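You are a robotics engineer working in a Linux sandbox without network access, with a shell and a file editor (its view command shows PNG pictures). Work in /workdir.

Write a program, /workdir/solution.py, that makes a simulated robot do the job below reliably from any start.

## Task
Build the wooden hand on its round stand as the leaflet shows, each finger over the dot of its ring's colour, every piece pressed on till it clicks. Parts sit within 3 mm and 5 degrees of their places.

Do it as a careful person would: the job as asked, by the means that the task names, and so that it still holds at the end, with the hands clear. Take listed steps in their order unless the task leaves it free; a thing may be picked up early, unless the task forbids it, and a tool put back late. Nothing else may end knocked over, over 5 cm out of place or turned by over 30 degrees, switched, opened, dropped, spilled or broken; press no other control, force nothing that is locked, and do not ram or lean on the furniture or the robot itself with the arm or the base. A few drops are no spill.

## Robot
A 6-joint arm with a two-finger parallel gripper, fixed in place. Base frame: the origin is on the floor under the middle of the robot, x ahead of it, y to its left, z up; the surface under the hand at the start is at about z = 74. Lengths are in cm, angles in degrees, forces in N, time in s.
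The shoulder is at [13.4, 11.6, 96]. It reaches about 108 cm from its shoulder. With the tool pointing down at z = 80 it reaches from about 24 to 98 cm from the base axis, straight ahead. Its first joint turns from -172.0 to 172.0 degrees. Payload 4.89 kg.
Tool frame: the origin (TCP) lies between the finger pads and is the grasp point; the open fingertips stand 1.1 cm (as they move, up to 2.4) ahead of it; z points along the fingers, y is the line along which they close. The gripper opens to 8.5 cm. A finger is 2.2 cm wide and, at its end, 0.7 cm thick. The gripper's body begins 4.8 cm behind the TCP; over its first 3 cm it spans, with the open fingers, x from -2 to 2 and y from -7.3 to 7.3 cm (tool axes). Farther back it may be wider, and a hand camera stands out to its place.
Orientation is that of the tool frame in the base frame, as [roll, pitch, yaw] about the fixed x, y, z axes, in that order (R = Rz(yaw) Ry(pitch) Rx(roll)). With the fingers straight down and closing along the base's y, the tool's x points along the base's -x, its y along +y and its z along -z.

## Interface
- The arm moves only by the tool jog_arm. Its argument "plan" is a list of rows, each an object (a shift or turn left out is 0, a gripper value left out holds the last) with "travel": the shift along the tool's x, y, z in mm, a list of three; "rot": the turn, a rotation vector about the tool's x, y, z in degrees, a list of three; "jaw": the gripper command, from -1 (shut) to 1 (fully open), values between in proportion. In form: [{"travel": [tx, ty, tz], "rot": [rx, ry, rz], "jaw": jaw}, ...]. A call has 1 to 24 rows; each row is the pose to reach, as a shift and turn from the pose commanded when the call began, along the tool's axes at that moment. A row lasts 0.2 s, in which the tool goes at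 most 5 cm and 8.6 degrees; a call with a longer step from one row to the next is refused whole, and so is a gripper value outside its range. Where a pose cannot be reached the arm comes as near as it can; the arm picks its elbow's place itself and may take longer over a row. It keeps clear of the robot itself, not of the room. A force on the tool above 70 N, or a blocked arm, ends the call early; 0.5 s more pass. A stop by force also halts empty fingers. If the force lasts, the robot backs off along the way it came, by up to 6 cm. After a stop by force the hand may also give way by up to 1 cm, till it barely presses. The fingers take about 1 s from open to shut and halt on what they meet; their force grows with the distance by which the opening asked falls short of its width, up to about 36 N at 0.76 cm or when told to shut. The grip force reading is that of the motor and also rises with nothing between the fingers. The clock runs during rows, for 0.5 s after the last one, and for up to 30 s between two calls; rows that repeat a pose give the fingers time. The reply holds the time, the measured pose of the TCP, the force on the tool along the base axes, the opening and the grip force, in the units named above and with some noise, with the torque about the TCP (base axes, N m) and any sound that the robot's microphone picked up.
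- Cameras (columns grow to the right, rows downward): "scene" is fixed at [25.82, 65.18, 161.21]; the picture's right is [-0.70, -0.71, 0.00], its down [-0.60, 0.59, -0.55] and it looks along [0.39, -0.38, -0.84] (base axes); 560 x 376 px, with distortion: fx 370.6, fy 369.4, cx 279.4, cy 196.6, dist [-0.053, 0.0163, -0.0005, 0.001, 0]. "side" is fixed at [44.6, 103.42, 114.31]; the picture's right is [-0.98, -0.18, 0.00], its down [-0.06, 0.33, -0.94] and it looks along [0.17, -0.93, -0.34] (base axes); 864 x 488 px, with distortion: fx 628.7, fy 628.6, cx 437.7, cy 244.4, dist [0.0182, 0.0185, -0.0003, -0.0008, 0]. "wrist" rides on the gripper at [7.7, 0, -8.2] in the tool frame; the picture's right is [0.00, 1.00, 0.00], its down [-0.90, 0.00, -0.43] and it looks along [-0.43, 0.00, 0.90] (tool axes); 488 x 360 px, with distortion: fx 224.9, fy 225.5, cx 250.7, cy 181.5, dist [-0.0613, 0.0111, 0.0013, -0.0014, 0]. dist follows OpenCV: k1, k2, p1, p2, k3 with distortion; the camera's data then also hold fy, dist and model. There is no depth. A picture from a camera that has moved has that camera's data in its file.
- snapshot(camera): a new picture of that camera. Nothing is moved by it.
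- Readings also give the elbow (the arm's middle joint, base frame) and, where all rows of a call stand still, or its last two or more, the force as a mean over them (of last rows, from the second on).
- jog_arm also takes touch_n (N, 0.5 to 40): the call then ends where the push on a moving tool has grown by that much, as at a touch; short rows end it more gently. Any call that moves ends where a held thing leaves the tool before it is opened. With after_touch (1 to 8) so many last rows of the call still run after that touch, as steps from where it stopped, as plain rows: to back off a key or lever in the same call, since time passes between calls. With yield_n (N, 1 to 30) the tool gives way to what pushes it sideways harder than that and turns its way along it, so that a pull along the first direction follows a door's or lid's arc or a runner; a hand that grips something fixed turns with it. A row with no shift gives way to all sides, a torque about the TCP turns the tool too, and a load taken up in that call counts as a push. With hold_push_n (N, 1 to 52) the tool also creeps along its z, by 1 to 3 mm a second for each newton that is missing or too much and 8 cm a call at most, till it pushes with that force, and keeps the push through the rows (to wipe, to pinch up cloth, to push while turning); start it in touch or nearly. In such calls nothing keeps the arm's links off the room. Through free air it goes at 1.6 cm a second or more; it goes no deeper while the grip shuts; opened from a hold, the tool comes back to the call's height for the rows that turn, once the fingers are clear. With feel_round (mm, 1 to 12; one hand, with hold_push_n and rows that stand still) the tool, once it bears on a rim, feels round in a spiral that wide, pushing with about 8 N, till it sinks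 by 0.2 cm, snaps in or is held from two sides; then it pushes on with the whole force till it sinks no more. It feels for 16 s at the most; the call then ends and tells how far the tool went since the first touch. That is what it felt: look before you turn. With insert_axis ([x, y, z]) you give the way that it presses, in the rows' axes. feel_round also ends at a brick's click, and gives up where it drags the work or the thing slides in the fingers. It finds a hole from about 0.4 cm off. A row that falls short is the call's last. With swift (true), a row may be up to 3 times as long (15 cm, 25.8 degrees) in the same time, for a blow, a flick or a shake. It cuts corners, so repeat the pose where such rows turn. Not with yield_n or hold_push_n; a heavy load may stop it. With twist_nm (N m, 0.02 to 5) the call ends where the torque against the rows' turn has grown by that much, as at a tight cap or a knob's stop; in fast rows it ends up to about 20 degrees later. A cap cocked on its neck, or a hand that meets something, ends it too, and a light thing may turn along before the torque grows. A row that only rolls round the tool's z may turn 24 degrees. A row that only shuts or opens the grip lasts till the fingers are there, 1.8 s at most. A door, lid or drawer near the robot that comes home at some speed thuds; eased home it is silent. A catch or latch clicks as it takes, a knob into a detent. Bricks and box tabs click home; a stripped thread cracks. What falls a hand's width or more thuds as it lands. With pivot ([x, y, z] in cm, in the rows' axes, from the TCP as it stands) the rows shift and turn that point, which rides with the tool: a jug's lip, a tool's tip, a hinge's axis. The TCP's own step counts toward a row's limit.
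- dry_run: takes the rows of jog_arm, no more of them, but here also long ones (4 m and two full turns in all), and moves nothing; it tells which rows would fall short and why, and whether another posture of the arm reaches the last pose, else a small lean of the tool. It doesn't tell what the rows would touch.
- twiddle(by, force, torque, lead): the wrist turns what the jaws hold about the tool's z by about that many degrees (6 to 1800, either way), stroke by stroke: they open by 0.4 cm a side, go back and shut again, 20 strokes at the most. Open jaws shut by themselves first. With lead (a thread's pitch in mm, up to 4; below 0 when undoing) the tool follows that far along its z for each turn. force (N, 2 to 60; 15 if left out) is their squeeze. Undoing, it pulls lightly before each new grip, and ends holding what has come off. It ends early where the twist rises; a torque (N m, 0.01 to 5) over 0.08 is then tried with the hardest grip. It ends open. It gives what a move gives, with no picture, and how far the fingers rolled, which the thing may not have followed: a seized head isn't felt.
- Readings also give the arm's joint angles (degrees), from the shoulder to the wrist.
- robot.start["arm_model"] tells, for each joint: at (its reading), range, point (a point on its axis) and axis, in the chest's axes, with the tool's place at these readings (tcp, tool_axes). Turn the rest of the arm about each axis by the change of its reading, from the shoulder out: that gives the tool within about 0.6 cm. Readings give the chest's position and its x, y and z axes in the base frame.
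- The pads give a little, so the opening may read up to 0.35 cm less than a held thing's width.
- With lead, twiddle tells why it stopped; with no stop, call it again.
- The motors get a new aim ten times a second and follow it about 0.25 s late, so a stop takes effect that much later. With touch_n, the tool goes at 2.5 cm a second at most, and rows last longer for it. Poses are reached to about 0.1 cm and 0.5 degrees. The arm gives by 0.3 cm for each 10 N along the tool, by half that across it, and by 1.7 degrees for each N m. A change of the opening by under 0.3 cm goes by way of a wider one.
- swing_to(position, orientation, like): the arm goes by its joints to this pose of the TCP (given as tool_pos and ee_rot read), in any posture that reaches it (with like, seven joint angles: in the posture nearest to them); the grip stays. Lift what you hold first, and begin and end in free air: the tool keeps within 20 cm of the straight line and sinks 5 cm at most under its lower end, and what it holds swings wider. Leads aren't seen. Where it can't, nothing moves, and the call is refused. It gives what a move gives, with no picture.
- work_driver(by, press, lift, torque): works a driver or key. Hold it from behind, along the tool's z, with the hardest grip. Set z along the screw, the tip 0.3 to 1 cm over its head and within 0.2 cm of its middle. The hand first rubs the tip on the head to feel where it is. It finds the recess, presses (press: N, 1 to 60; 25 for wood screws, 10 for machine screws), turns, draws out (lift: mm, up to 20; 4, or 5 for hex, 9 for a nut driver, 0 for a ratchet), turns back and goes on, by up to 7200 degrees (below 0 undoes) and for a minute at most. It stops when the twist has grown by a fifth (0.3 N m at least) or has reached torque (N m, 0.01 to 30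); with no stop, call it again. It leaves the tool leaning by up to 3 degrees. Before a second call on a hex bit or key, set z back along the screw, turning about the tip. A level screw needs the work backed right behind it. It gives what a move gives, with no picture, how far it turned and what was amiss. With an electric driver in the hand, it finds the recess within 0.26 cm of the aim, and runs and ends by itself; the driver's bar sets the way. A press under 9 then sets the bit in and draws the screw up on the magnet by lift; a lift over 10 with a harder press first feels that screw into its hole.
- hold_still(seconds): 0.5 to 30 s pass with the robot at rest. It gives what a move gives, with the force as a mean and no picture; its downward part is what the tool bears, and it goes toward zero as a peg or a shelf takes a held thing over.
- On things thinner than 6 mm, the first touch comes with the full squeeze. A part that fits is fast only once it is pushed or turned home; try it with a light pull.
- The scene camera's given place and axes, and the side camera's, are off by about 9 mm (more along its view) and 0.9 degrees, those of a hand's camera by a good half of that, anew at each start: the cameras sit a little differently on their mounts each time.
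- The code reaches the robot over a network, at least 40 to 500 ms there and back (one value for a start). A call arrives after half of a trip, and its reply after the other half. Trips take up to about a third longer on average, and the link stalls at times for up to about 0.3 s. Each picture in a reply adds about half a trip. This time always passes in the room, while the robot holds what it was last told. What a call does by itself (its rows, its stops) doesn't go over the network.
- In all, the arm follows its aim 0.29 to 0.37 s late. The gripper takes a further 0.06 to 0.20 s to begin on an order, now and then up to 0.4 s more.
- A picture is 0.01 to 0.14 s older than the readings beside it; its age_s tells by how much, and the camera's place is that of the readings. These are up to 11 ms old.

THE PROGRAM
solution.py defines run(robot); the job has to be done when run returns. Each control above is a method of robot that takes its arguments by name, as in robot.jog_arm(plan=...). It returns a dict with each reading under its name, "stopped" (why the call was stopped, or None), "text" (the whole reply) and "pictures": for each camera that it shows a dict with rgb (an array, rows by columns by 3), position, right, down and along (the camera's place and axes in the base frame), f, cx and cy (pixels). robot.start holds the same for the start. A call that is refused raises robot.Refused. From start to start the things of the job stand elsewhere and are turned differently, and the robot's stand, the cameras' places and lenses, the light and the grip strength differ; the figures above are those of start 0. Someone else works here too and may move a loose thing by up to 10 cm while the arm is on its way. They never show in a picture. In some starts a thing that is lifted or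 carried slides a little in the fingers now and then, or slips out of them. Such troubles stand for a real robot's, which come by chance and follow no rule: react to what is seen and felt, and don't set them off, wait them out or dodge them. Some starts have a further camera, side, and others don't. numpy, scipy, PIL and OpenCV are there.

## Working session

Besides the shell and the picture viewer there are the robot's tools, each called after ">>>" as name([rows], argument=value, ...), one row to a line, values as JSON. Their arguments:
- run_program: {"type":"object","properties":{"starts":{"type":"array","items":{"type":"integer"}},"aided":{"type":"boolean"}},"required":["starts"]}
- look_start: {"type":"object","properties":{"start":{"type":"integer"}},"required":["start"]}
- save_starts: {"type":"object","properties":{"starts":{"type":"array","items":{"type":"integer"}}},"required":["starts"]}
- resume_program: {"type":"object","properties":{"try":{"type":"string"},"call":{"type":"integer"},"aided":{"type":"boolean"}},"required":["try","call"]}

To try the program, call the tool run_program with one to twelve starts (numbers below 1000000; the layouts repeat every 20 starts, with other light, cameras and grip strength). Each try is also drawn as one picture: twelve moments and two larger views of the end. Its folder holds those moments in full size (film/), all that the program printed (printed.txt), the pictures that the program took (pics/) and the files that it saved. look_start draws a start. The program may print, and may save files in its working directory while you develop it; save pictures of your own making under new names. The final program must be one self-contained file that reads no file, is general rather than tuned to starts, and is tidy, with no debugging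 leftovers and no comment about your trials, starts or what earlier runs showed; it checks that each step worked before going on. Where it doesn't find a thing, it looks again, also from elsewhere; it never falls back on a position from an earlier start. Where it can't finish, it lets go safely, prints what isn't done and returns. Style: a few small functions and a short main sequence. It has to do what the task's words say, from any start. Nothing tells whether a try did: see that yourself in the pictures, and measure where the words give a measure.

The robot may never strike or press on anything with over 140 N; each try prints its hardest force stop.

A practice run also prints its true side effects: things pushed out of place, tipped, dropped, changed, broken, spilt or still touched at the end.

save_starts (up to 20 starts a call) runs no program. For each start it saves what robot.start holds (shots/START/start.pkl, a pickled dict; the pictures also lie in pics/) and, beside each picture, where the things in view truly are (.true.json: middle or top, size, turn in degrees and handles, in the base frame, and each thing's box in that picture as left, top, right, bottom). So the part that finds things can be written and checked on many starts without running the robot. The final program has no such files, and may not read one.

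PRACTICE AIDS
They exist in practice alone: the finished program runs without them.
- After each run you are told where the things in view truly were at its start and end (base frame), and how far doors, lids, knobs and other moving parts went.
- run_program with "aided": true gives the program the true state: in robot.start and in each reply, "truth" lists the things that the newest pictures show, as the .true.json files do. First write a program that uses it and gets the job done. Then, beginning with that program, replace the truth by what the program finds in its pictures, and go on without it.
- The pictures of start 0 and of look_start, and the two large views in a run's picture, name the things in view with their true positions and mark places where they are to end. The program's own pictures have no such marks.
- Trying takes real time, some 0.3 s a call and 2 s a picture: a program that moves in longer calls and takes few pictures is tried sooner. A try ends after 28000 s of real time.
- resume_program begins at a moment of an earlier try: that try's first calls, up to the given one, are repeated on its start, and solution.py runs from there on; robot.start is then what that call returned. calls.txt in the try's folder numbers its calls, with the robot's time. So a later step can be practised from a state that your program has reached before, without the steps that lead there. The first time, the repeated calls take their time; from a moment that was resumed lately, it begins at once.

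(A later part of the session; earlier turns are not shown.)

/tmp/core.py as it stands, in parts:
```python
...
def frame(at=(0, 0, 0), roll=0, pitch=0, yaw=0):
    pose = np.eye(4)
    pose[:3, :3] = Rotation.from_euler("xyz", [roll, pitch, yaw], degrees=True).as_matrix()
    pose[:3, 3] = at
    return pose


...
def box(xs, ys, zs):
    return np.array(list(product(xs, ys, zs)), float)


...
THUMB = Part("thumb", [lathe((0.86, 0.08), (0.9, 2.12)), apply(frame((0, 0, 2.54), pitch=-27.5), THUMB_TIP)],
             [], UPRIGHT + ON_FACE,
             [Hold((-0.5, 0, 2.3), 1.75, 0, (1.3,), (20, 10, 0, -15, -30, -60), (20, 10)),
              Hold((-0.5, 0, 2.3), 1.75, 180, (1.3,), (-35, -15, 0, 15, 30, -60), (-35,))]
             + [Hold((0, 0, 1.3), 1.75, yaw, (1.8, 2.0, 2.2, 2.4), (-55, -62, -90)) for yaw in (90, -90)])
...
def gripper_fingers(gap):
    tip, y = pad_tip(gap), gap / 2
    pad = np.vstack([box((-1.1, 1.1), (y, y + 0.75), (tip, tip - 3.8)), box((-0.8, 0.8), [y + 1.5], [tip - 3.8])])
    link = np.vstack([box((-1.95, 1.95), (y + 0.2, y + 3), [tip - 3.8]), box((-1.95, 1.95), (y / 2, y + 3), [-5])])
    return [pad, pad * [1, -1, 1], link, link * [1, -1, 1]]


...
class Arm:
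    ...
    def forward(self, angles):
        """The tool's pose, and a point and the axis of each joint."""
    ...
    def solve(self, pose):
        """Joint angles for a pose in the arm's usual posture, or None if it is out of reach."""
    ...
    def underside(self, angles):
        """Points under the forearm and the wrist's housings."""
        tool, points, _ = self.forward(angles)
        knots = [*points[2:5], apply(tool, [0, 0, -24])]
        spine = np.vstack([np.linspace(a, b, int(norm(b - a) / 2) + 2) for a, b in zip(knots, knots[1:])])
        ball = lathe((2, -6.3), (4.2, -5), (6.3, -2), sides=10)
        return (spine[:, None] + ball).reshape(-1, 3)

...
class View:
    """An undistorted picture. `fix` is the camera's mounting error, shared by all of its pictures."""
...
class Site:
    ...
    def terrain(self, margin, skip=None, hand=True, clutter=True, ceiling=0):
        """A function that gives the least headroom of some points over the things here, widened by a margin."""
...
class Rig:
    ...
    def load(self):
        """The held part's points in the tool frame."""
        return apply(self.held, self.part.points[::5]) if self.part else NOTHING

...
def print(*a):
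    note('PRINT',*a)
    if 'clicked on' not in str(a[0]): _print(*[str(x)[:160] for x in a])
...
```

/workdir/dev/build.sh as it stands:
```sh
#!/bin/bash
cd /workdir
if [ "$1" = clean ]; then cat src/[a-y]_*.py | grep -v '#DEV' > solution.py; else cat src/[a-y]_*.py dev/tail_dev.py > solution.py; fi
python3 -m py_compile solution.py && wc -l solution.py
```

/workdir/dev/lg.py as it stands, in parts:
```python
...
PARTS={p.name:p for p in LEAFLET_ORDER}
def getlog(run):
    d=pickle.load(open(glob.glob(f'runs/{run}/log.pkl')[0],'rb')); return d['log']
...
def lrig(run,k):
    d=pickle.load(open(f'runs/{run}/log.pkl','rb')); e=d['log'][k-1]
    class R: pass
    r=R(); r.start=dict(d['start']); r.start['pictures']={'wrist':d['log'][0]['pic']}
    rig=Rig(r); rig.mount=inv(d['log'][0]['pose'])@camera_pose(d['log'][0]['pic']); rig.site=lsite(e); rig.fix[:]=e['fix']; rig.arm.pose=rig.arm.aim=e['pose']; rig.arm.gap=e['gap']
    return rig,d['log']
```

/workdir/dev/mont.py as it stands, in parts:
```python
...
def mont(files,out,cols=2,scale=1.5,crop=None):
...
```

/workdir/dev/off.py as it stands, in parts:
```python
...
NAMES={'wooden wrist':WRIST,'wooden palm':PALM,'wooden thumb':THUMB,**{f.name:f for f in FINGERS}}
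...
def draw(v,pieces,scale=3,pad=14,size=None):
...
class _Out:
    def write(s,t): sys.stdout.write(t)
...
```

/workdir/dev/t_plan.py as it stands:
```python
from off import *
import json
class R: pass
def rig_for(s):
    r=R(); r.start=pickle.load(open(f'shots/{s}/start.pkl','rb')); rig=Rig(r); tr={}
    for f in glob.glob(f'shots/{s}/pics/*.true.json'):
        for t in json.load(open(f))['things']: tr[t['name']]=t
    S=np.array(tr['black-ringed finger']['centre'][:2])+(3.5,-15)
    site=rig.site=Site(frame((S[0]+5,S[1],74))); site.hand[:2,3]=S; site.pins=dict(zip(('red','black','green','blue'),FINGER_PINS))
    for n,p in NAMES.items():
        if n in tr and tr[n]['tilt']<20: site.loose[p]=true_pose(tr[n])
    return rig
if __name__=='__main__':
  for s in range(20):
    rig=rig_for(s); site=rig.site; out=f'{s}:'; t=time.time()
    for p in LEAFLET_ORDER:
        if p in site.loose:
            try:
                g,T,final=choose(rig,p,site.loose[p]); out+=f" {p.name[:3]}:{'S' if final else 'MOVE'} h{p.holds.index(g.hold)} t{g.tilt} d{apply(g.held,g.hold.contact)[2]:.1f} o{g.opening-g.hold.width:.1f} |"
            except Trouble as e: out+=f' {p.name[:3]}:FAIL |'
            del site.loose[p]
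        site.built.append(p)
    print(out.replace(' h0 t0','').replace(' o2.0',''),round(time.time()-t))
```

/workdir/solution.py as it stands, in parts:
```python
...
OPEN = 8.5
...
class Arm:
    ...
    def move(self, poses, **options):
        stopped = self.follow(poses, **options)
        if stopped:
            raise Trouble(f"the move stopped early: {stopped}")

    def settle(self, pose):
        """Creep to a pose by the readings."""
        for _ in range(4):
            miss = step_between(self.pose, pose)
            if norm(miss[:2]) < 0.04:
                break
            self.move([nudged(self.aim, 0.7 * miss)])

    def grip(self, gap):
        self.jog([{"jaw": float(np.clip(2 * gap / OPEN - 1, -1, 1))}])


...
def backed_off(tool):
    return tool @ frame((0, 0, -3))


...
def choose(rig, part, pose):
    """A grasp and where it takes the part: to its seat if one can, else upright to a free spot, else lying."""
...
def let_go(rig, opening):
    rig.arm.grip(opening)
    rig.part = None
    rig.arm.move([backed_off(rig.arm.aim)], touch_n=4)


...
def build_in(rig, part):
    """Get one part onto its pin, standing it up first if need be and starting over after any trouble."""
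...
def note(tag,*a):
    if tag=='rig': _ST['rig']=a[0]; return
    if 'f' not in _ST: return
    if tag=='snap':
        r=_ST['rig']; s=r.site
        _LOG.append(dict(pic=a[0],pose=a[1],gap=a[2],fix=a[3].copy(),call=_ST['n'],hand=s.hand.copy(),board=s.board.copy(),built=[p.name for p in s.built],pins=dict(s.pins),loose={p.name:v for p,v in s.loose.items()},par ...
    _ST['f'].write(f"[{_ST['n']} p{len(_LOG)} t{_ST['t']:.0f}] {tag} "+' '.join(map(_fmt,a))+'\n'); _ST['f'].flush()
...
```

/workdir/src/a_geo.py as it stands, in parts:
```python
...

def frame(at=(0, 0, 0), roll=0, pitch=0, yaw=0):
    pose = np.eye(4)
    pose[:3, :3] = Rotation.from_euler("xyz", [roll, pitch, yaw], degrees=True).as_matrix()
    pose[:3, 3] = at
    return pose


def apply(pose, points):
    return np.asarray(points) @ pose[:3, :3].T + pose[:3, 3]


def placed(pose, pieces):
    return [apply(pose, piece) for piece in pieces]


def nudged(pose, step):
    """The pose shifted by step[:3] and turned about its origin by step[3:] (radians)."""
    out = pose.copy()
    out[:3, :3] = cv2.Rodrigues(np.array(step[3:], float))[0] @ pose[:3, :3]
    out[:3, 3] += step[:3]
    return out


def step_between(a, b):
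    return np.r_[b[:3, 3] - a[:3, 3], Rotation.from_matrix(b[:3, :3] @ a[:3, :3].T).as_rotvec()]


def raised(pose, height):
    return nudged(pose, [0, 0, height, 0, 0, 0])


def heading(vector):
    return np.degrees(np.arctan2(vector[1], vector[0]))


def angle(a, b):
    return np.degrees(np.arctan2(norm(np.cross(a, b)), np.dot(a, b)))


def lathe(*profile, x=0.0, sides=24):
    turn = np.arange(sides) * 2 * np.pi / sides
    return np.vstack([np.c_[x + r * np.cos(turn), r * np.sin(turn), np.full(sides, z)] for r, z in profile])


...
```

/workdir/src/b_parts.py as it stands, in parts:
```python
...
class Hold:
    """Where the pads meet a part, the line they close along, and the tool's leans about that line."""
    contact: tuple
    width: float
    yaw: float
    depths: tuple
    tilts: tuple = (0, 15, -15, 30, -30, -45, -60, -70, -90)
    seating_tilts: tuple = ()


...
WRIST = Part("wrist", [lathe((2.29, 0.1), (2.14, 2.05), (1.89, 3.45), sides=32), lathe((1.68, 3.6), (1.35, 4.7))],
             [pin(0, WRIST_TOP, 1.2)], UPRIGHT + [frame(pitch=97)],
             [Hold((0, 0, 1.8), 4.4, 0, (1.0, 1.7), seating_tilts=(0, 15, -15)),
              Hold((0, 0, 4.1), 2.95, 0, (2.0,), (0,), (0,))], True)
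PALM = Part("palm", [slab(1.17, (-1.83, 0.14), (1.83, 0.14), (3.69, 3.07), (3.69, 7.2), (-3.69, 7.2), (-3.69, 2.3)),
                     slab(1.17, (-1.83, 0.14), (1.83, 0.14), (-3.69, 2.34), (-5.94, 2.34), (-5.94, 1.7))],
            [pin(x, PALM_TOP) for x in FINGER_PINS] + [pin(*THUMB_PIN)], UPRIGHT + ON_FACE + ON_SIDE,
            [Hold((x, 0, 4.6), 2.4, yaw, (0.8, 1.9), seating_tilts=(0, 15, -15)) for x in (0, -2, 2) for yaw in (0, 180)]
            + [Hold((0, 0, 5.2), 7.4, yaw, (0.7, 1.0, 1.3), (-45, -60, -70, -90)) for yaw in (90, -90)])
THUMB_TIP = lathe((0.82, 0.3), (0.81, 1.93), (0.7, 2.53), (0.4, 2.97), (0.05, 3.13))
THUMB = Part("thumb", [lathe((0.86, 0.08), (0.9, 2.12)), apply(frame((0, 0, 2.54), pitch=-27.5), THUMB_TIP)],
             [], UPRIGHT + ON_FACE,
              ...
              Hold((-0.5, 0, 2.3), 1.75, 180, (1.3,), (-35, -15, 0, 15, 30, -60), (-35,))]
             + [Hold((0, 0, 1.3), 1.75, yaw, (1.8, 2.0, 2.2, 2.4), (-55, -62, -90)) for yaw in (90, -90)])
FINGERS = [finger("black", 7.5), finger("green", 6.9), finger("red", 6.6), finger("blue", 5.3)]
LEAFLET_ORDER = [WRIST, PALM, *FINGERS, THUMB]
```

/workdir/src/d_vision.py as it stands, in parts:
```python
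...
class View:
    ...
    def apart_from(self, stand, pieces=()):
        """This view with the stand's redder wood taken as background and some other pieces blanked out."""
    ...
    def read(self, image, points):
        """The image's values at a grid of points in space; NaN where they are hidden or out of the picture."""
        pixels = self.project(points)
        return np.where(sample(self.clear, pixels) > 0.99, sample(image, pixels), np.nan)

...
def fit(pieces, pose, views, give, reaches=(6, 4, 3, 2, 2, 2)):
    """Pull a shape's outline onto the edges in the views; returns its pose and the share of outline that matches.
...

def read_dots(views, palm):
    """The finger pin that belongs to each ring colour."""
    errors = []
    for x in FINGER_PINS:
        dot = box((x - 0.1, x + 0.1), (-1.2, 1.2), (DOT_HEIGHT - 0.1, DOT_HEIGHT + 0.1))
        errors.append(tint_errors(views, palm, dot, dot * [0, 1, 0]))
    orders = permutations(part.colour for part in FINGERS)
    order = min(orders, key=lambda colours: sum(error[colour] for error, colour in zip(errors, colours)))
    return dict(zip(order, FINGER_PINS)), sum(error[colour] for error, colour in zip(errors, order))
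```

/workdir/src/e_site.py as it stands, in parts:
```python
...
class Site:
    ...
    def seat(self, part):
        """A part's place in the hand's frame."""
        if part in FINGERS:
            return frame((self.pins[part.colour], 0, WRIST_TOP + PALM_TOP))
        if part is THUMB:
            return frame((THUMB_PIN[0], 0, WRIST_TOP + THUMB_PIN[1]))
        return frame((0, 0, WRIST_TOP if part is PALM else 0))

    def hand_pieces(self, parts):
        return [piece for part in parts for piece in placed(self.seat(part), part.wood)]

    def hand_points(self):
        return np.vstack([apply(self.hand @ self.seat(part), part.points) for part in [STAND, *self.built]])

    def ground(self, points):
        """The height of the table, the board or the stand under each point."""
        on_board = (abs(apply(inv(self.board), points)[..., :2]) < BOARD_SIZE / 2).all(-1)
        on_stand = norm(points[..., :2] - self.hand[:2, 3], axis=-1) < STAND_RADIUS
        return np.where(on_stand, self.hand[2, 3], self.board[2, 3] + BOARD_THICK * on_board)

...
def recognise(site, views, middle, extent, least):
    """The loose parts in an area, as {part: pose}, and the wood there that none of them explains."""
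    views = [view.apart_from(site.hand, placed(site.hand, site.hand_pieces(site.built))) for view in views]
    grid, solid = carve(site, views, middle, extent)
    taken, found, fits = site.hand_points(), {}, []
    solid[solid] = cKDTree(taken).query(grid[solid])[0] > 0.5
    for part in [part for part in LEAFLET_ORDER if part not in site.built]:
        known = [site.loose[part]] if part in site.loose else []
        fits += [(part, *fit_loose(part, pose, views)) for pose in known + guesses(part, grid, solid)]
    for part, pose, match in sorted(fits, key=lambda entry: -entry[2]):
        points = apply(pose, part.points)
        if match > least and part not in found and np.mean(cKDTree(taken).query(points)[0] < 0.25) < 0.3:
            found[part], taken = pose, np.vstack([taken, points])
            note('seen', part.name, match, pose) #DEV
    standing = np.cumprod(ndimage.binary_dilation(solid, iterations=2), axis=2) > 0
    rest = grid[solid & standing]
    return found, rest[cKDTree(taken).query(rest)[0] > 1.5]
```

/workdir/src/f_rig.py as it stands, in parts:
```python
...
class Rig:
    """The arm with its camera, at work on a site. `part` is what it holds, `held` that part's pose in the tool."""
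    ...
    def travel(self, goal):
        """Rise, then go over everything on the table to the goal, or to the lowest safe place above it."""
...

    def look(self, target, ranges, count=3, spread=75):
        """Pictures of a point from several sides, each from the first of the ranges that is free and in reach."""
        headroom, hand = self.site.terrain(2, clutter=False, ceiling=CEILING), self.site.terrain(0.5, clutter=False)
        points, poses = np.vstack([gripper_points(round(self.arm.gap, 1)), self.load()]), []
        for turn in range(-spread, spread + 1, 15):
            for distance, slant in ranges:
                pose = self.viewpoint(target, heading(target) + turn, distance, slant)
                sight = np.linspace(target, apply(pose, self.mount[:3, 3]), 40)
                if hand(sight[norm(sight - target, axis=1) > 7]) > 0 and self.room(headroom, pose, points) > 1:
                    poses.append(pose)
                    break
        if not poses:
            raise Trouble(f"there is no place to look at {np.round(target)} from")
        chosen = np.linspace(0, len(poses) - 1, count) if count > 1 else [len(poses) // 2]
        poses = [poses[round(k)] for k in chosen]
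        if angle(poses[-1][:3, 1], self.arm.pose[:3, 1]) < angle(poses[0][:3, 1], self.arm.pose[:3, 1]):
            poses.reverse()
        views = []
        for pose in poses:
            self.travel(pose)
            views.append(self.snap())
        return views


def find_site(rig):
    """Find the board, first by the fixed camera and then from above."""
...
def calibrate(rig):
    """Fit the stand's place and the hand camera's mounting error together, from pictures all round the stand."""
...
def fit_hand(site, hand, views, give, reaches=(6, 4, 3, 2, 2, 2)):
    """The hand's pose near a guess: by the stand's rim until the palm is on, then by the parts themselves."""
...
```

View /workdir/v/a.png

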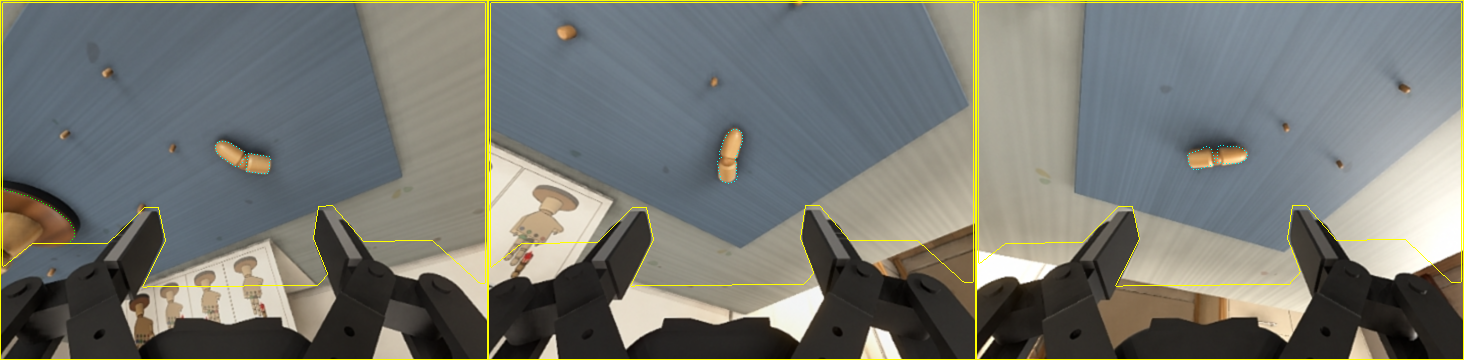

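```bash
cd /workdir; cat > /tmp/d.py <<'EOF'
import sys; sys.path.insert(0,'/workdir/dev')
from lg import *
rig,L=lrig('013_start33',84); a=rig.arm
print(a.points.round(1),a.axes.round(2),a.limits,a.home)
for r in (0,-2,-4,-6,-8):
  for z in (78,90):
    T=frame([73.3+r*.75,64.5+r*.66,z],180,0,-133.4); s=a.solve(T); print(r,z,None if s is None else s.round(0))
for t in (0,5,10,15,20,30):
    T=frame([73.3,64.5,77.8],180,t,-133.4); s=a.solve(T); print(t,None if s is None else (s.round(0),a.forward(s)[1][2:].round(0).tolist(),round(rig.site.terrain(.25,THUMB)(a.underside(s)),1)))
for f in sorted(glob.glob('runs/013*/log.pkl')):
    st=pickle.load(open(f,'rb'))['start']; print(f[5:16],st['chest position'],np.round(st['arm_model']['point'][0],1),end='; ')
EOF
python3 /tmp/d.py
```

```text
[[  6.    0.   96. ]
 [ 11.   12.9  96. ]
 [ -3.3   4.4 137.2]
 [ 31.4  -9.1 124.8]
 [ 36.    2.7 124.8]
 [ 45.3  -0.9 114.9]] [[ 0.    0.    1.  ]
 [ 0.36  0.93  0.  ]
 [ 0.36  0.93  0.  ]
 [-0.36 -0.93  0.  ]
 [-0.93  0.36 -0.  ]
 [ 0.   -0.   -1.  ]] [[-170.  170.]
 [ -95.  112.]
 [   2.  164.]
 [ -66.  273.]
 [-170.  170.]
 [-175.  175.]] [-21.3 -13.9 122.4 108.5  90.  -21.4]
0 78 None
0 90 None
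-2 78 [ 35.  76.  20.  96.  90. -11.]
-2 90 None
-4 78 [ 35.  70.  33. 102.  90. -11.]
-4 90 [ 35.  67.  21.  88.  90. -11.]
-6 78 [ 35.  66.  41. 107.  90. -11.]
-6 90 [ 35.  61.  33.  94.  90. -11.]
-8 78 [ 35.  62.  49. 111.  90. -12.]
-8 90 [ 35.  56.  42.  98.  90. -12.]
0 None
5 (array([ 35.,  76.,  21., 102.,  89., -11.]), [[39.0, 24.0, 106.0], [71.0, 47.0, 101.0], [64.0, 57.0, 101.0], [72.0, 64.0, 92.0]], np.float64(1.4))
10 (array([ 35.,  71.,  34., 114.,  88., -11.]), [[39.0, 24.0, 110.0], [70.0, 45.0, 100.0], [62.0, 56.0, 100.0], [72.0, 63.0, 92.0]], np.float64(0.4))
15 (array([ 35.,  68.,  42., 125.,  87., -11.]), [[38.0, 23.0, 112.0], [68.0, 44.0, 99.0], [61.0, 54.0, 99.0], [71.0, 62.0, 92.0]], np.float64(-0.9))
20 (array([ 34.,  66.,  49., 134.,  86., -11.]), [[38.0, 23.0, 113.0], [67.0, 43.0, 97.0], [60.0, 53.0, 97.0], [70.0, 61.0, 91.0]], np.float64(-3.5))
30 (array([ 34.,  64.,  59., 152.,  84., -11.]), [[37.0, 22.0, 115.0], [65.0, 40.0, 94.0], [58.0, 51.0, 94.0], [68.0, 59.0, 90.0]], np.float64(-7.4))
013_start0/ [-0.0, -0.01, 96.0] [6. 0. 0.]; 013_start1/ [0.0, -0.01, 96.01] [6. 0. 0.]; 013_start10 [-0.0, 0.01, 96.0] [6. 0. 0.]; 013_start13 [-0.0, 0.0, 96.02] [6. 0. 0.]; 013_start14 [0.01, -0.0, 96.01] [6. 0. 0.]; 013_start15 [-0.0, 0.01, 96.0] [6. 0. 0.]; 013_start19 [0.0, -0.01, 96.0] [6. 0. 0.]; 013_start27 [0.0, -0.01, 95.99] [6. 0. 0.]; 013_start33 [0.01, 0.01, 96.0] [6. 0. 0.]; 013_start37 [-0.01, 0.02, 95.99] [6. 0. 0.]; 013_start4/ [0.0, 0.0, 96.01] [6. 0. 0.]; 013_start5/ [-0.0, 0.01, 95.98] [6. 0. 0.]; 
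```

```bash
cd /workdir; python3 - <<'EOF'
import re
def sub(f,a,b):
    s=open(f).read(); assert s.count(a)==1,(f,a,s.count(a)); open(f,'w').write(s.replace(a,b))
sub('src/b_parts.py','tilts: tuple = (0, 15, -15, 30, -30, -45, -60, -70, -90)','tilts: tuple = (0, 15, -15, 30, -30, -45, -60, -70, -80, -90, -105, -120, -135, 90, 75, 105, 60, 120, 45, 135)')
sub('src/b_parts.py','(1.8, 2.0, 2.2, 2.4), (-55, -62, -90)) for yaw in (90, -90)])','(1.8, 2.0, 2.2, 2.4), (-55, -62, -70, -80, -90, -105, -120, -135, 90, 75, 105, 60, 120, 45, 135)) for yaw in (90, -90)])')
sub('src/b_parts.py','lathe((0.82, 0.3), (0.81, 1.93), (0.7, 2.53), (0.4, 2.97), (0.05, 3.13))','lathe((0.82, 0.3), (0.81, 1.89), (0.72, 2.49), (0.46, 2.93), (0.05, 3.09))')
sub('src/b_parts.py','frame((0, 0, 2.54), pitch=-27.5)','frame((0, 0, 2.5), pitch=-27.5)')
sub('src/a_geo.py','''def step_between''','''def turned(pose, turn, about):
    """The pose turned by a rotation vector about one of its own points."""
    out = nudged(pose, [0, 0, 0, *turn])
    return nudged(out, [*(apply(pose, about) - apply(out, about)), 0, 0, 0])


def step_between''')
sub('src/d_vision.py','''def read_dots''','''def fit_resting(part, pose, match, views):
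    """The pose made exactly level if the views allow it, which makes its turn much more certain."""
    for rest in part.rests:
        up = pose[:3, :3] @ rest[2, :3]
        if angle(up, UP) < 10:
            level = turned(pose, np.cross(up, UP), part.middle)
            level, level_match = fit(part.wood, level, views, [0.3, 0.3, 0.3, 0.1, 0.1, 20], (4, 3, 2, 2, 2))
            if level_match > match - 0.08:
                return level
    return pose


def read_dots''')
sub('src/e_site.py','found[part], taken = pose, np.vstack([taken, points])\n            note(\'seen\', part.name, match, pose) #DEV','found[part], taken = fit_resting(part, pose, match, views), np.vstack([taken, points])\n            note(\'seen\', part.name, match, found[part]) #DEV')
sub('src/a_geo.py','def frame(at','UP = np.array([0, 0, 1])\n\n\ndef frame(at')
sub('src/f_rig.py','def look(self, target, ranges, count=3, spread=75):','def look(self, target, ranges, count=3, spread=75, azimuth=None):')
sub('src/f_rig.py','heading(target) + turn, distance','(heading(target) if azimuth is None else azimuth) + turn, distance')
EOF
cat > /tmp/x1.py <<'EOF'
def tr(n):
    t=_ST['truth'].get(n); return None if t is None else (t['centre'],t['yaw'])
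def show(rig):
    s=rig.site; seat=s.seat(THUMB)
    vs=rig.look(apply(s.hand@seat,THUMB.middle),[(18,30),(21,30),(25,25),(28,15)],3,45,heading(s.hand[:3,0]))
    hand,_=fit_hand(s,s.hand,vs,0.5); others=placed(hand,s.hand_pieces(s.built[:-1]))
    P,m=fit(THUMB.wood,hand@seat,[v.apart_from(hand,others) for v in vs],[.2,.2,.2,.1,.1,20],(5,4,3,2,2,2,2))
    _print('thumb',tr('wooden thumb'),'est %.1f %.2f hand %.1f'%(heading(P[:3,0]),m,heading(hand[:3,0])),'palm',tr('wooden palm'),'wrist',tr('wooden wrist'),'stand',tr('round hand stand'))
def _run(robot):
    rig=Rig(robot); note('rig',rig); find_site(rig); calibrate(rig)
    for p in (WRIST,PALM,THUMB): build_in(rig,p)
    site,arm=rig.site,rig.arm
    show(rig)
    for turn in (-10,10,-4):
        pose=site.hand@site.seat(THUMB)
        tool=pose@frame((-0.5,0,2.3),0,160,0)@frame((0,0,-1.3))
        arm.grip(3.8); rig.travel(backed_off(tool)); arm.move([backed_off(tool),tool],touch_n=4); arm.settle(tool); arm.grip(0)
        g=arm.aim
        for k in (1,2):
            arm.move([pose@frame(yaw=turn*k/2)@inv(pose)@g],stride=0.2)
            r=rig.robot.hold_still(seconds=0.5); _print(turn*k/2,r['wrist_force'],r['torque'],r['finger_gap'])
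        let_go(rig,3.8); rig.travel(arm.aim); arm.grip(OPEN)
        show(rig)
EOF
dev/build.sh; cat /tmp/x1.py >> solution.py
cat > dev/t_drop.py <<'EOF'
from t_plan import *
from collections import Counter
rng=np.random.default_rng(int(sys.argv[1])); N=int(sys.argv[2]); tally=Counter(); t0=time.time()
for n in range(N):
    s=int(rng.integers(20)); rig=rig_for(s); site=rig.site; i=int(rng.integers(7)); p=LEAFLET_ORDER[i]
    if p not in site.loose: continue
    a=site.loose.pop(p)[:3,3]
    for q in LEAFLET_ORDER[:i]: site.built.append(q); site.loose.pop(q,None)
    others=cKDTree(np.vstack([site.hand_points()]+[apply(T,q.points) for q,T in site.loose.items()]))
    while True:
        xy=a+(site.hand[:3,3]-a)*max(0,rng.uniform(-1,1))+rng.normal(0,4,3); rest=p.rests[int(rng.integers(1,min(3,len(p.rests))))]
        T=frame(xy,yaw=rng.uniform(0,360))@rest; P=apply(T,p.points); g=site.ground(P)
        if g.max()-g.min()>0.1 and rng.random()<.97: continue
        T=raised(T,(g-P[:,2]).max()); P=apply(T,p.points)
        if others.query(P[P[:,2]>g+.3])[0].min()>0.25: break
    T0=T; chain=''; t=time.time()
    for step in range(4):
        site.loose[p]=T
        try: g,T,final=choose(rig,p,T)
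        except Trouble: chain+='X'; break
        chain+='S' if final else 'U' if T[2,2]>.9 else 'L'
        if final: break
    tally[p.name.split()[-1],chain]+=1
    if chain[-1]!='S':
        m=apply(T0,p.middle); print(s,p.name[:5],chain,'rel hand',(m-site.hand[:3,3]).round(0),'r',norm(m[:2]-[6,0]).round(),'board x',apply(inv(site.board),m)[0].round(),'axis',round(heading(T0[:3,2])),'near',others.query(P[P[:,2]>site.ground(P)+.3])[0].min().round(1),'t',round(time.time()-t),flush=True)
print(sorted(tally.items()),round(time.time()-t0))
EOF
(timeout 3000 python3 dev/t_drop.py 1 200 > /tmp/drop1.txt 2>&1 &)
```

```text
1095 solution.py
```

>>> run_program(starts=[2,3], aided=true)

```text
start 2: the program ran to its end; ended at 404 s after 192 calls; force stops 0; side effects: none; picture: runs/015_start2/film.png
truly, at the start (base frame, cm): wooden wrist middle [79.4, 35.6, 77.7], turned -73.0 degrees; wooden palm middle [51.0, 25.5, 78.1], turned 68.0 degrees; black-ringed finger middle [61.5, 51.5, 78.5], turned -90.0 degrees; green-ringed finger middle [61.5, 22.5, 78.2], turned -90.0 degrees; red-ringed finger middle [68.0, 15.5, 78.1], turned -90.0 degrees; blue-ringed finger middle [70.7, 47.8, 77.4], turned -126.0 degrees; wooden thumb middle [73.6, 35.0, 77.4], turned 176.0 degrees; round hand stand middle [65.0, 36.5, 76.3], turned -90.0 degrees; wooden hand drawing board middle [70.0, 36.5, 74.9], turned -90.0 degrees
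truly, at the end (base frame, cm): wooden wrist middle [65.0, 36.7, 79.6], turned -96.0 degrees; wooden palm middle [65.0, 37.8, 85.4], turned -90.0 degrees; black-ringed finger middle [61.5, 51.5, 78.5], turned -90.0 degrees; green-ringed finger middle [61.5, 22.5, 78.2], turned -90.0 degrees; red-ringed finger middle [68.0, 15.5, 78.1], turned -90.0 degrees; blue-ringed finger middle [70.7, 47.8, 77.4], turned -126.0 degrees; wooden thumb middle [65.1, 42.3, 86.4], turned -91.0 degrees; round hand stand middle [65.0, 36.7, 76.3], turned -90.0 degrees; wooden hand drawing board middle [70.0, 36.5, 74.9], turned -90.0 degrees; wooden hand leaflet middle [97.3, 37.0, 87.3], turned -89.0 degrees
thumb ([65.0, 42.1, 86.4], -90.0) est -89.5 0.93 hand -90.0 palm ([65.0, 37.7, 85.4], -90.0) wrist ([65.0, 36.5, 79.6], -95.0) stand ([65.0, 36.5, 76.3], -90.0)
-5.0 [-0.7, -0.2, -0.2] [-0.02, -0.07, -0.03] 1.79
-10.0 [-1.5, -0.1, 2.2] [-0.01, -0.32, -0.01] 1.76
thumb ([65.1, 42.2, 86.4], -91.0) est -90.5 0.93 hand -91.0 palm ([65.0, 37.7, 85.4], -91.0) wrist ([65.0, 36.6, 79.6], -96.0) stand ([65.0, 36.6, 76.3], -91.0)
5.0 [0.8, 0.2, -0.4] [0.0, 0.1, -0.02] 1.81
10.0 [0.1, 0.7, 1.1] [0.08, 0.3, -0.1] 1.77
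thumb ([65.0, 42.2, 86.4], -90.0) est -89.9 0.92 hand -90.1 palm ([65.0, 37.8, 85.4], -90.0) wrist ([65.0, 36.7, 79.6], -95.0) stand ([65.0, 36.7, 76.3], -90.0)
-2.0 [-2.3, -0.8, 0.6] [-0.04, 0.06, 0.05] 1.82
-4.0 [0.2, 1.0, 0.9] [-0.02, -0.02, 0.05] 1.82
thumb ([65.1, 42.3, 86.4], -91.0) est -90.1 0.94 hand -90.4 palm ([65.0, 37.8, 85.4], -90.0) wrist ([65.0, 36.7, 79.6], -96.0) stand ([65.0, 36.7, 76.3], -90.0)
built 3 cpu 33

start 3: the program ran to its end; ended at 415 s after 203 calls; force stops 0; side effects: none; picture: runs/015_start3/film.png
truly, at the start (base frame, cm): wooden wrist middle [60.0, 24.9, 76.9], turned -24.0 degrees; wooden palm middle [60.6, -3.6, 78.1], turned 0.0 degrees; black-ringed finger middle [71.5, 26.5, 78.5], turned -90.0 degrees; green-ringed finger middle [71.5, -2.5, 78.2], turned -90.0 degrees; red-ringed finger middle [78.0, -9.5, 78.1], turned -90.0 degrees; blue-ringed finger middle [68.7, 41.9, 77.4], turned -103.0 degrees; wooden thumb middle [59.0, 12.7, 76.6], turned 29.0 degrees
truly, at the end (base frame, cm): wooden wrist middle [75.0, 11.6, 79.6], turned 24.0 degrees; wooden palm middle [75.0, 12.8, 85.4], turned -91.0 degrees; black-ringed finger middle [71.5, 26.5, 78.5], turned -90.0 degrees; green-ringed finger middle [71.5, -2.5, 78.2], turned -90.0 degrees; red-ringed finger middle [78.0, -9.5, 78.1], turned -90.0 degrees; blue-ringed finger middle [68.7, 41.9, 77.4], turned -103.0 degrees; wooden thumb middle [75.0, 17.2, 86.4], turned -90.0 degrees; round hand stand middle [75.0, 11.6, 76.3], turned -91.0 degrees; wooden hand drawing board middle [80.0, 11.5, 74.9], turned -90.0 degrees; wooden hand leaflet middle [107.3, 12.0, 87.3], turned -90.0 degrees
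thumb ([75.0, 17.1, 86.4], -90.0) est -88.8 0.90 hand -89.9 palm ([75.0, 12.7, 85.4], -90.0) wrist ([75.0, 11.5, 79.6], 25.0) stand ([75.0, 11.5, 76.3], -90.0)
-5.0 [-3.3, -1.3, 1.5] [-0.01, -0.06, -0.01] 1.82
-10.0 [-1.3, -1.3, 2.5] [-0.02, -0.09, 0.15] 1.77
thumb ([75.1, 17.2, 86.4], -91.0) est -89.7 0.90 hand -91.1 palm ([75.0, 12.7, 85.4], -91.0) wrist ([75.0, 11.6, 79.6], 24.0) stand ([75.0, 11.6, 76.3], -91.0)
5.0 [2.2, 1.0, 0.2] [-0.01, 0.05, 0.05] 1.8
10.0 [0.8, 2.9, 1.6] [-0.06, 0.37, -0.07] 1.75
thumb ([75.0, 17.2, 86.4], -90.0) est -89.5 0.89 hand -90.3 palm ([75.0, 12.8, 85.4], -91.0) wrist ([74.9, 11.6, 79.6], 25.0) stand ([74.9, 11.6, 76.3], -90.0)
-2.0 [-0.3, -0.1, 0.3] [0.0, -0.05, 0.06] 1.83
-4.0 [-3.6, 0.8, 1.5] [0.03, 0.06, -0.03] 1.83
thumb ([75.0, 17.2, 86.4], -90.0) est -89.0 0.91 hand -90.6 palm ([75.0, 12.8, 85.4], -91.0) wrist ([75.0, 11.6, 79.6], 24.0) stand ([75.0, 11.6, 76.3], -91.0)
built 3 cpu 34
```

```bash
cd /workdir; cat > dev/t_ins.py <<'EOF'
import re,glob,sys,numpy as np,ast
rows={}
for f in sorted(glob.glob(f'runs/{sys.argv[1]}/notes.txt')):
    L=[l for l in open(f) if '   >' not in l]
    for i,l in enumerate(L):
        if ' chose ' in l: part=l.split('chose ')[1].split(' seat')[0].split()[-1]
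        if '] touched' in l:
            e=ast.literal_eval(re.findall(r'\[[^\]]*\]',l)[-1]); t=int(re.search(r' t(\d+)',l)[1]); n=L[i+1]
            if '] felt' in n: e2=ast.literal_eval(re.findall(r'\[[^\]]*\]',n)[2]); dt=int(re.search(r' t(\d+)',n)[1])-t
            else: e2=e; dt=0
            rows.setdefault(part,[]).append((np.hypot(*e[:2]),e[2],dt,np.hypot(e[0]-e2[0],e[1]-e2[1]),e2[2]))
for p,r in rows.items():
    print(p,len(r),' '.join(f'{a:.2f}/{z:.1f}/{dt}' for a,z,dt,d,z2 in sorted(r)),' final z %.2f+-%.2f'%(np.mean([x[4] for x in r]),np.std([x[4] for x in r])))
EOF
python3 dev/t_ins.py '01[235]_*'; cat /tmp/drop1.txt
```

```text
wrist 16 0.00/1.0/3 0.01/0.4/2 0.02/-0.0/0 0.02/1.1/3 0.03/-0.0/0 0.04/0.6/2 0.05/-0.0/0 0.05/0.5/3 0.06/1.0/3 0.07/1.3/3 0.08/0.5/2 0.09/1.2/3 0.09/1.0/2 0.09/1.2/4 0.10/1.1/4 0.12/1.1/4  final z -0.04+-0.08
palm 17 0.01/1.1/4 0.02/-0.2/0 0.04/0.7/2 0.05/1.0/2 0.05/0.1/0 0.06/1.1/4 0.06/1.2/4 0.06/0.9/2 0.07/1.2/10 0.07/1.1/2 0.07/1.1/3 0.07/1.8/6 0.08/0.1/0 0.10/1.1/3 0.11/1.1/3 0.12/1.4/6 0.14/0.4/2  final z 0.02+-0.18
finger 56 0.01/0.4/3 0.01/0.8/3 0.01/0.8/3 0.02/0.8/3 0.03/0.8/3 0.03/1.0/3 0.03/-0.0/0 0.03/0.1/0 0.03/0.9/3 0.03/-0.1/0 0.03/0.8/3 0.04/-0.1/0 0.04/0.8/3 0.04/0.4/2 0.04/-0.1/0 0.04/0.8/3 0.04/0.8/2 0.05/-0.0/0 0.05/-0.0/0 0.05/-0.0/0 0.05/0.7/3 0.05/0.8/3 0.05/0.8/2 0.06/0.8/3 0.06/-0.0/0 0.06/1.2/3 0.06/-0.1/0 0.07/0.0/0 0.07/0.8/3 0.07/-0.1/0 0.07/-0.0/0 0.07/0.8/2 0.07/0.9/6 0.07/0.1/0 0.08/-0.1/0 0.08/-0.1/0 0.08/0.8/2 0.08/0.9/4 0.09/-0.0/0 0.09/0.9/2 0.09/-0.1/0 0.09/0.7/2 0.10/-0.0/0 0.11/-0.1/0 0.11/-0.0/0 0.11/1.0/9 0.11/0.0/0 0.11/0.2/0 0.13/0.8/2 0.13/0.9/6 0.14/0.9/5 0.15/0.9/6 0.17/0.8/3 0.19/0.9/6 0.19/0.9/5 0.24/0.9/6  final z -0.06+-0.10
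thumb 15 0.04/0.9/2 0.04/0.9/3 0.04/1.0/3 0.05/0.1/0 0.06/0.9/3 0.07/0.1/0 0.07/1.0/3 0.09/1.1/3 0.10/0.9/2 0.10/0.9/3 0.10/0.0/0 0.11/1.1/4 0.11/1.1/6 0.12/0.9/3 0.12/0.8/3  final z 0.07+-0.03
2 wrist X rel hand [12. -3.  0.] r 78.0 board x 7.0 axis -127 near 1.2 t 2
17 thumb X rel hand [-8. -0. -1.] r 55.0 board x -13.0 axis -77 near 1.0 t 2
4 blue- X rel hand [ 5.  8. -1.] r 71.0 board x -0.0 axis -50 near 3.1 t 11
2 blue- X rel hand [ 5.  6. -1.] r 77.0 board x -0.0 axis -65 near 1.2 t 8
```

```bash
cd /workdir; cat > dev/t_held.py <<'EOF'
from lg import *
TN={p.name:n for n,p in NAMES.items()}
def ctr(p,T):
    P=p.points; return apply(T,(P.min(0)+P.max(0))/2)
for run in sorted(glob.glob(f'runs/{sys.argv[1]}')):
    L=getlog(run[5:]); out=run[5:]+':'
    for k,e in enumerate(L):
        if e['part'] and TN[e['part']] in e['truth'] and e['truth'][TN[e['part']]]!=L[k-1]['truth'].get(TN[e['part']]):
            p=PARTS[e['part']]; t=e['truth'][TN[p.name]]; T=e['pose']@e['held']
            if T[2,2]<.9: continue
            d=np.array(t['centre'])-ctr(p,T); dy=0 if p.round else (t['yaw']-heading(T[:3,0])+180)%360-180
            if norm(d)>0.25 or abs(dy)>2.5 or t['tilt']>1: out+=f" | p{k+1} {p.name[:5]} {d.round(1)} y{dy:.0f} t{t['tilt']}"
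    print(out)
EOF
python3 dev/t_held.py '01[23]_*'; cat /tmp/drop1.txt
```

```text
012_start2: | p75 thumb [ 0.   0.  -0.1] y-0 t2
012_start3:
013_start0: | p20 wrist [ 0.1  0.  -0. ] y0 t16 | p56 red-r [ 0.1 -0.  -0.1] y0 t2 | p65 blue- [ 0.   0.  -0.1] y0 t2
013_start1: | p74 thumb [ 0.  -0.  -0.1] y-4 t0 | p75 thumb [-0.1 -0.1  0.1] y-5 t1
013_start10: | p74 thumb [0.1 0.1 0. ] y-5 t1 | p75 thumb [-0.1 -0.1  0. ] y-4 t1 | p80 thumb [ 0.1  0.  -0.1] y-3 t0 | p81 thumb [-0.  -0.1 -0.1] y-3 t1
013_start13: | p30 palm [-0.  -0.  -0.8] y-0 t2 | p56 red-r [ 0.   0.1 -0.1] y0 t2 | p86 thumb [-0.  -0.1 -0. ] y-2 t8
013_start14: | p56 red-r [ 0.2 -0.  -0. ] y0 t2 | p80 thumb [ 0.   0.  -0.1] y-0 t2 | p81 thumb [ 0.  -0.1  0. ] y-0 t2
013_start15: | p104 thumb [-0.   0.  -0.1] y5 t1
013_start19: | p31 palm [ 0.1 -0.1  0.3] y0 t6 | p45 palm [ 0.1  0.  -0.3] y-1 t4 | p71 red-r [ 0.  -0.  -0.1] y0 t2 | p72 red-r [ 0.2 -0.  -0.4] y0 t1 | p98 blue- [-0.1 -0.1 -0.2] y0 t2
013_start27: | p30 palm [-0.   0.  -0.3] y0 t0
013_start33: | p21 wrist [ 0.1  0.1 -0.3] y0 t0 | p30 palm [-0.   0.  -0.3] y1 t1
013_start37: | p115 thumb [-0.   0.1 -0.1] y-4 t0 | p116 thumb [0.  0.1 0. ] y-4 t1 | p121 thumb [ 0.  -0.1 -0.1] y6 t1 | p140 thumb [ 0.1 -0.1 -0. ] y-7 t2 | p145 thumb [ 0.  -0.  -0.1] y4 t0 | p146 thumb [-0.   0.1 -0.1] y3 t0
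013_start4: | p56 red-r [ 0.  -0.  -0.1] y0 t2 | p80 thumb [-0.1 -0.1 -0.1] y4 t1 | p81 thumb [-0.   0.1 -0.1] y4 t1
013_start5: | p30 palm [ 0.   0.1 -0.2] y0 t2 | p74 thumb [-0.  -0.  -0.1] y7 t2 | p75 thumb [ 0. -0. -0.] y8 t1
2 wrist X rel hand [12. -3.  0.] r 78.0 board x 7.0 axis -127 near 1.2 t 2
17 thumb X rel hand [-8. -0. -1.] r 55.0 board x -13.0 axis -77 near 1.0 t 2
4 blue- X rel hand [ 5.  8. -1.] r 71.0 board x -0.0 axis -50 near 3.1 t 11
2 blue- X rel hand [ 5.  6. -1.] r 77.0 board x -0.0 axis -65 near 1.2 t 8
0 palm X rel hand [14. -7. -1.] r 77.0 board x 9.0 axis 1 near 0.9 t 1
```

```bash
cd /workdir; cat > dev/t_held2.py <<'EOF'
from lg import *
TN={p.name:n for n,p in NAMES.items()}
def ctr(p,T):
    P=p.points; return apply(T,(P.min(0)+P.max(0))/2)
def held_fit(e,p,screens,pen):
    view=View(e['pic'],e['fix'].copy(),placed(e['pose'],screens)).apart_from(e['hand'])
    c=np.array([0,0,apply(inv(e['held']),[0,0,1.2])[2]]); yaw=0 if abs(e['held'][1,1])>.7 or p.round else 90
    if p.round: yaw=heading(inv(e['held'])[:3,1])-90
    grip=frame(c,yaw=yaw); base=e['pose']@e['held']@grip
    view.given=inv(base)@view.given; pieces=placed(inv(grip),p.wood); down=-base[2,:3]
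    fits=[(*fit(pieces,frame(down*s),[view],[.15,.03,.3,.5,5,6 if p is THUMB else .3],(6,4,3,2,2,2)),s) for s in np.arange(0,2.5,.4)]
    T,m,s=max(fits,key=lambda f:f[1]-pen*norm(f[0][:3,3]))
    return base@T@inv(grip),m,view,placed(T,pieces)
BODY=[box((-2.2,2.2),(-7.3,7.3),(-6,-4.8))]
res={}; ims=[]
for run in sorted(glob.glob(f'runs/{sys.argv[1]}')):
    L=getlog(run[5:]); out=run[9:]+':'
    for k,e in enumerate(L):
        if e['part'] and TN[e['part']] in e['truth'] and e['truth'][TN[e['part']]]!=L[k-1]['truth'].get(TN[e['part']]):
            p=PARTS[e['part']]; t=e['truth'][TN[p.name]]; T0=e['pose']@e['held']
            if T0[2,2]<.9: continue
            for name,scr in (('old',None),('open',BODY),('scr',BODY+gripper_fingers(e['gap']))):
                T,m,v,pc=(T0,1,0,0) if scr is None else held_fit(e,p,scr,.1)
                d=np.array(t['centre'])-ctr(p,T); dy=0 if p.round else (t['yaw']-heading(T[:3,0])+180)%360-180; dt=angle(T[:3,2],UP)-t['tilt']
                res.setdefault((p.name.split()[-1],'over' if norm(T0[:2,3]-e['hand'][:2,3])<6 else 'free',name),[]).append((norm(d[:2]),d[2],dy,dt,m))
                if name=='open' and (norm(d)>0.25 or abs(dy)>2.5 or abs(dt)>2.5): out+=f" | p{k+1} {p.name[:5]} {d.round(1)} y{dy:.0f} t{dt:.0f} m{m:.2f}"; ims.append(draw(v,pc,size=300))
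    print(out)
for k,r in sorted(res.items()):
    r=np.array(r); print(k,len(r),'rms',np.sqrt((r[:,:4]**2).mean(0)).round(2),'max',abs(r[:,:4]).max(0).round(1),'match',r[:,4].min().round(2),r[:,4].mean().round(2))
if ims: mont(ims[:16],'v/a.png',8,1)
EOF
python3 dev/t_held2.py '01[235]_*'; cat /tmp/drop1.txt | tail -n +6
```

```text
start2: | p21 wrist [-0.2  0.   0.1] y0 t3 m0.75 | p74 thumb [ 0.  -0.  -0.2] y2 t4 m0.23 | p75 thumb [-0.   0.  -0.1] y3 t-1 m0.33
start3: | p74 thumb [-0.1  0.  -0.1] y-4 t1 m0.55
start0:
start1: | p74 thumb [ 0.  -0.1 -0.1] y-6 t2 m0.67 | p81 thumb [ 0.  -0.1 -0.1] y-5 t-1 m0.44
start10: | p20 wrist [-0.1 -0.1  0. ] y0 t3 m0.59 | p74 thumb [0.1 0.2 0.1] y-3 t1 m0.49 | p80 thumb [ 0.1  0.  -0. ] y-3 t1 m0.57 | p81 thumb [-0.  -0.  -0.1] y-3 t-0 m0.42
start13: | p87 thumb [0.  0.1 0. ] y-3 t-0 m0.46
start14: | p39 black [-0.   0.   0.2] y0 t4 m0.25
start15: | p50 wrist [-0.2  0.1  0. ] y0 t3 m0.72 | p103 thumb [ 0.1  0.  -0. ] y-3 t3 m0.53 | p104 thumb [-0.   0.  -0.1] y3 t-0 m0.44
start19: | p21 wrist [-0.2  0.1  0. ] y0 t3 m0.63 | p44 palm [-0.1  0.   0. ] y-1 t3 m0.64 | p113 thumb [-0.   0.  -0.2] y4 t-1 m0.46
start27: | p20 wrist [-0.2 -0.1  0.1] y0 t3 m0.73
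start33: | p30 palm [-0.   0.  -0.3] y0 t-1 m0.72
start37: | p20 wrist [-0.1 -0.1  0. ] y0 t3 m0.67 | p116 thumb [ 0.   0.  -0.2] y-3 t-0 m0.67 | p121 thumb [ 0.  -0.1 -0.1] y3 t1 m0.48 | p140 thumb [ 0.1  0.1 -0.1] y-6 t-1 m0.68
start4: | p20 wrist [-0.1 -0.2  0. ] y0 t3 m0.71 | p80 thumb [-0.1 -0.1 -0.1] y7 t-0 m0.42
start5: | p20 wrist [-0.1 -0.1 -0. ] y0 t3 m0.65 | p75 thumb [-0.   0.  -0.2] y5 t-1 m0.67
start2: | p20 wrist [-0.2 -0.   0.1] y0 t3 m0.69
start3:
('finger', 'free', 'old') 61 rms [0.07 0.1  0.   0.9 ] max [0.2 0.2 0.  2. ] match 1.0 1.0
('finger', 'free', 'open') 61 rms [0.08 0.08 0.   0.65] max [0.2 0.2 0.  1.5] match 0.23 0.51
('finger', 'free', 'scr') 61 rms [0.07 0.09 0.   0.66] max [0.2 0.4 0.  1.9] match 0.29 0.66
('finger', 'over', 'old') 56 rms [0.07 0.1  0.   0.52] max [0.2 0.4 0.  1. ] match 1.0 1.0
('finger', 'over', 'open') 56 rms [0.07 0.1  0.   0.82] max [0.1 0.2 0.  3.9] match 0.25 0.5
('finger', 'over', 'scr') 56 rms [0.07 0.12 0.   0.86] max [0.2 0.3 0.  3.7] match 0.36 0.67
('palm', 'free', 'old') 18 rms [0.07 0.08 0.36 0.44] max [0.2 0.2 0.7 0.9] match 1.0 1.0
('palm', 'free', 'open') 18 rms [0.1  0.09 0.43 0.86] max [0.2 0.2 0.7 2.5] match 0.64 0.8
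('palm', 'free', 'scr') 18 rms [0.1  0.16 0.46 1.01] max [0.2 0.4 0.8 2. ] match 0.64 0.88
('palm', 'over', 'old') 18 rms [0.09 0.26 0.39 1.48] max [0.2 0.8 1.4 3.8] match 1.0 1.0
('palm', 'over', 'open') 18 rms [0.07 0.14 0.34 0.71] max [0.2 0.3 0.8 1.6] match 0.65 0.76
('palm', 'over', 'scr') 18 rms [0.07 0.17 0.38 0.72] max [0.1 0.4 1.  1.6] match 0.6 0.81
('thumb', 'free', 'old') 26 rms [0.08 0.09 3.79 0.87] max [0.1 0.2 7.7 1.7] match 1.0 1.0
('thumb', 'free', 'open') 26 rms [0.08 0.1  2.93 1.41] max [0.2 0.2 6.7 3.5] match 0.23 0.53
('thumb', 'free', 'scr') 26 rms [0.07 0.08 3.22 1.43] max [0.2 0.2 7.  3.8] match 0.3 0.67
('thumb', 'over', 'old') 15 rms [0.07 0.09 2.37 0.87] max [0.1 0.1 5.3 1.9] match 1.0 1.0
('thumb', 'over', 'open') 15 rms [0.07 0.09 2.54 0.92] max [0.1 0.2 4.8 1.9] match 0.24 0.41
('thumb', 'over', 'scr') 15 rms [0.06 0.09 2.54 0.71] max [0.1 0.2 4.8 1.3] match 0.38 0.6
('wrist', 'free', 'old') 18 rms [0.07 0.09 0.   0.35] max [0.1 0.1 0.  0.9] match 1.0 1.0
('wrist', 'free', 'open') 18 rms [0.12 0.05 0.   2.24] max [0.2 0.1 0.  3.4] match 0.57 0.67
('wrist', 'free', 'scr') 18 rms [0.1  0.05 0.   1.71] max [0.2 0.1 0.  2.8] match 0.59 0.81
('wrist', 'over', 'old') 16 rms [0.07 0.11 0.   0.5 ] max [0.1 0.3 0.  1. ] match 1.0 1.0
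('wrist', 'over', 'open') 16 rms [0.13 0.06 0.   1.62] max [0.2 0.1 0.  3.1] match 0.63 0.72
('wrist', 'over', 'scr') 16 rms [0.12 0.06 0.   1.65] max [0.2 0.1 0.  3.6] match 0.68 0.82
```

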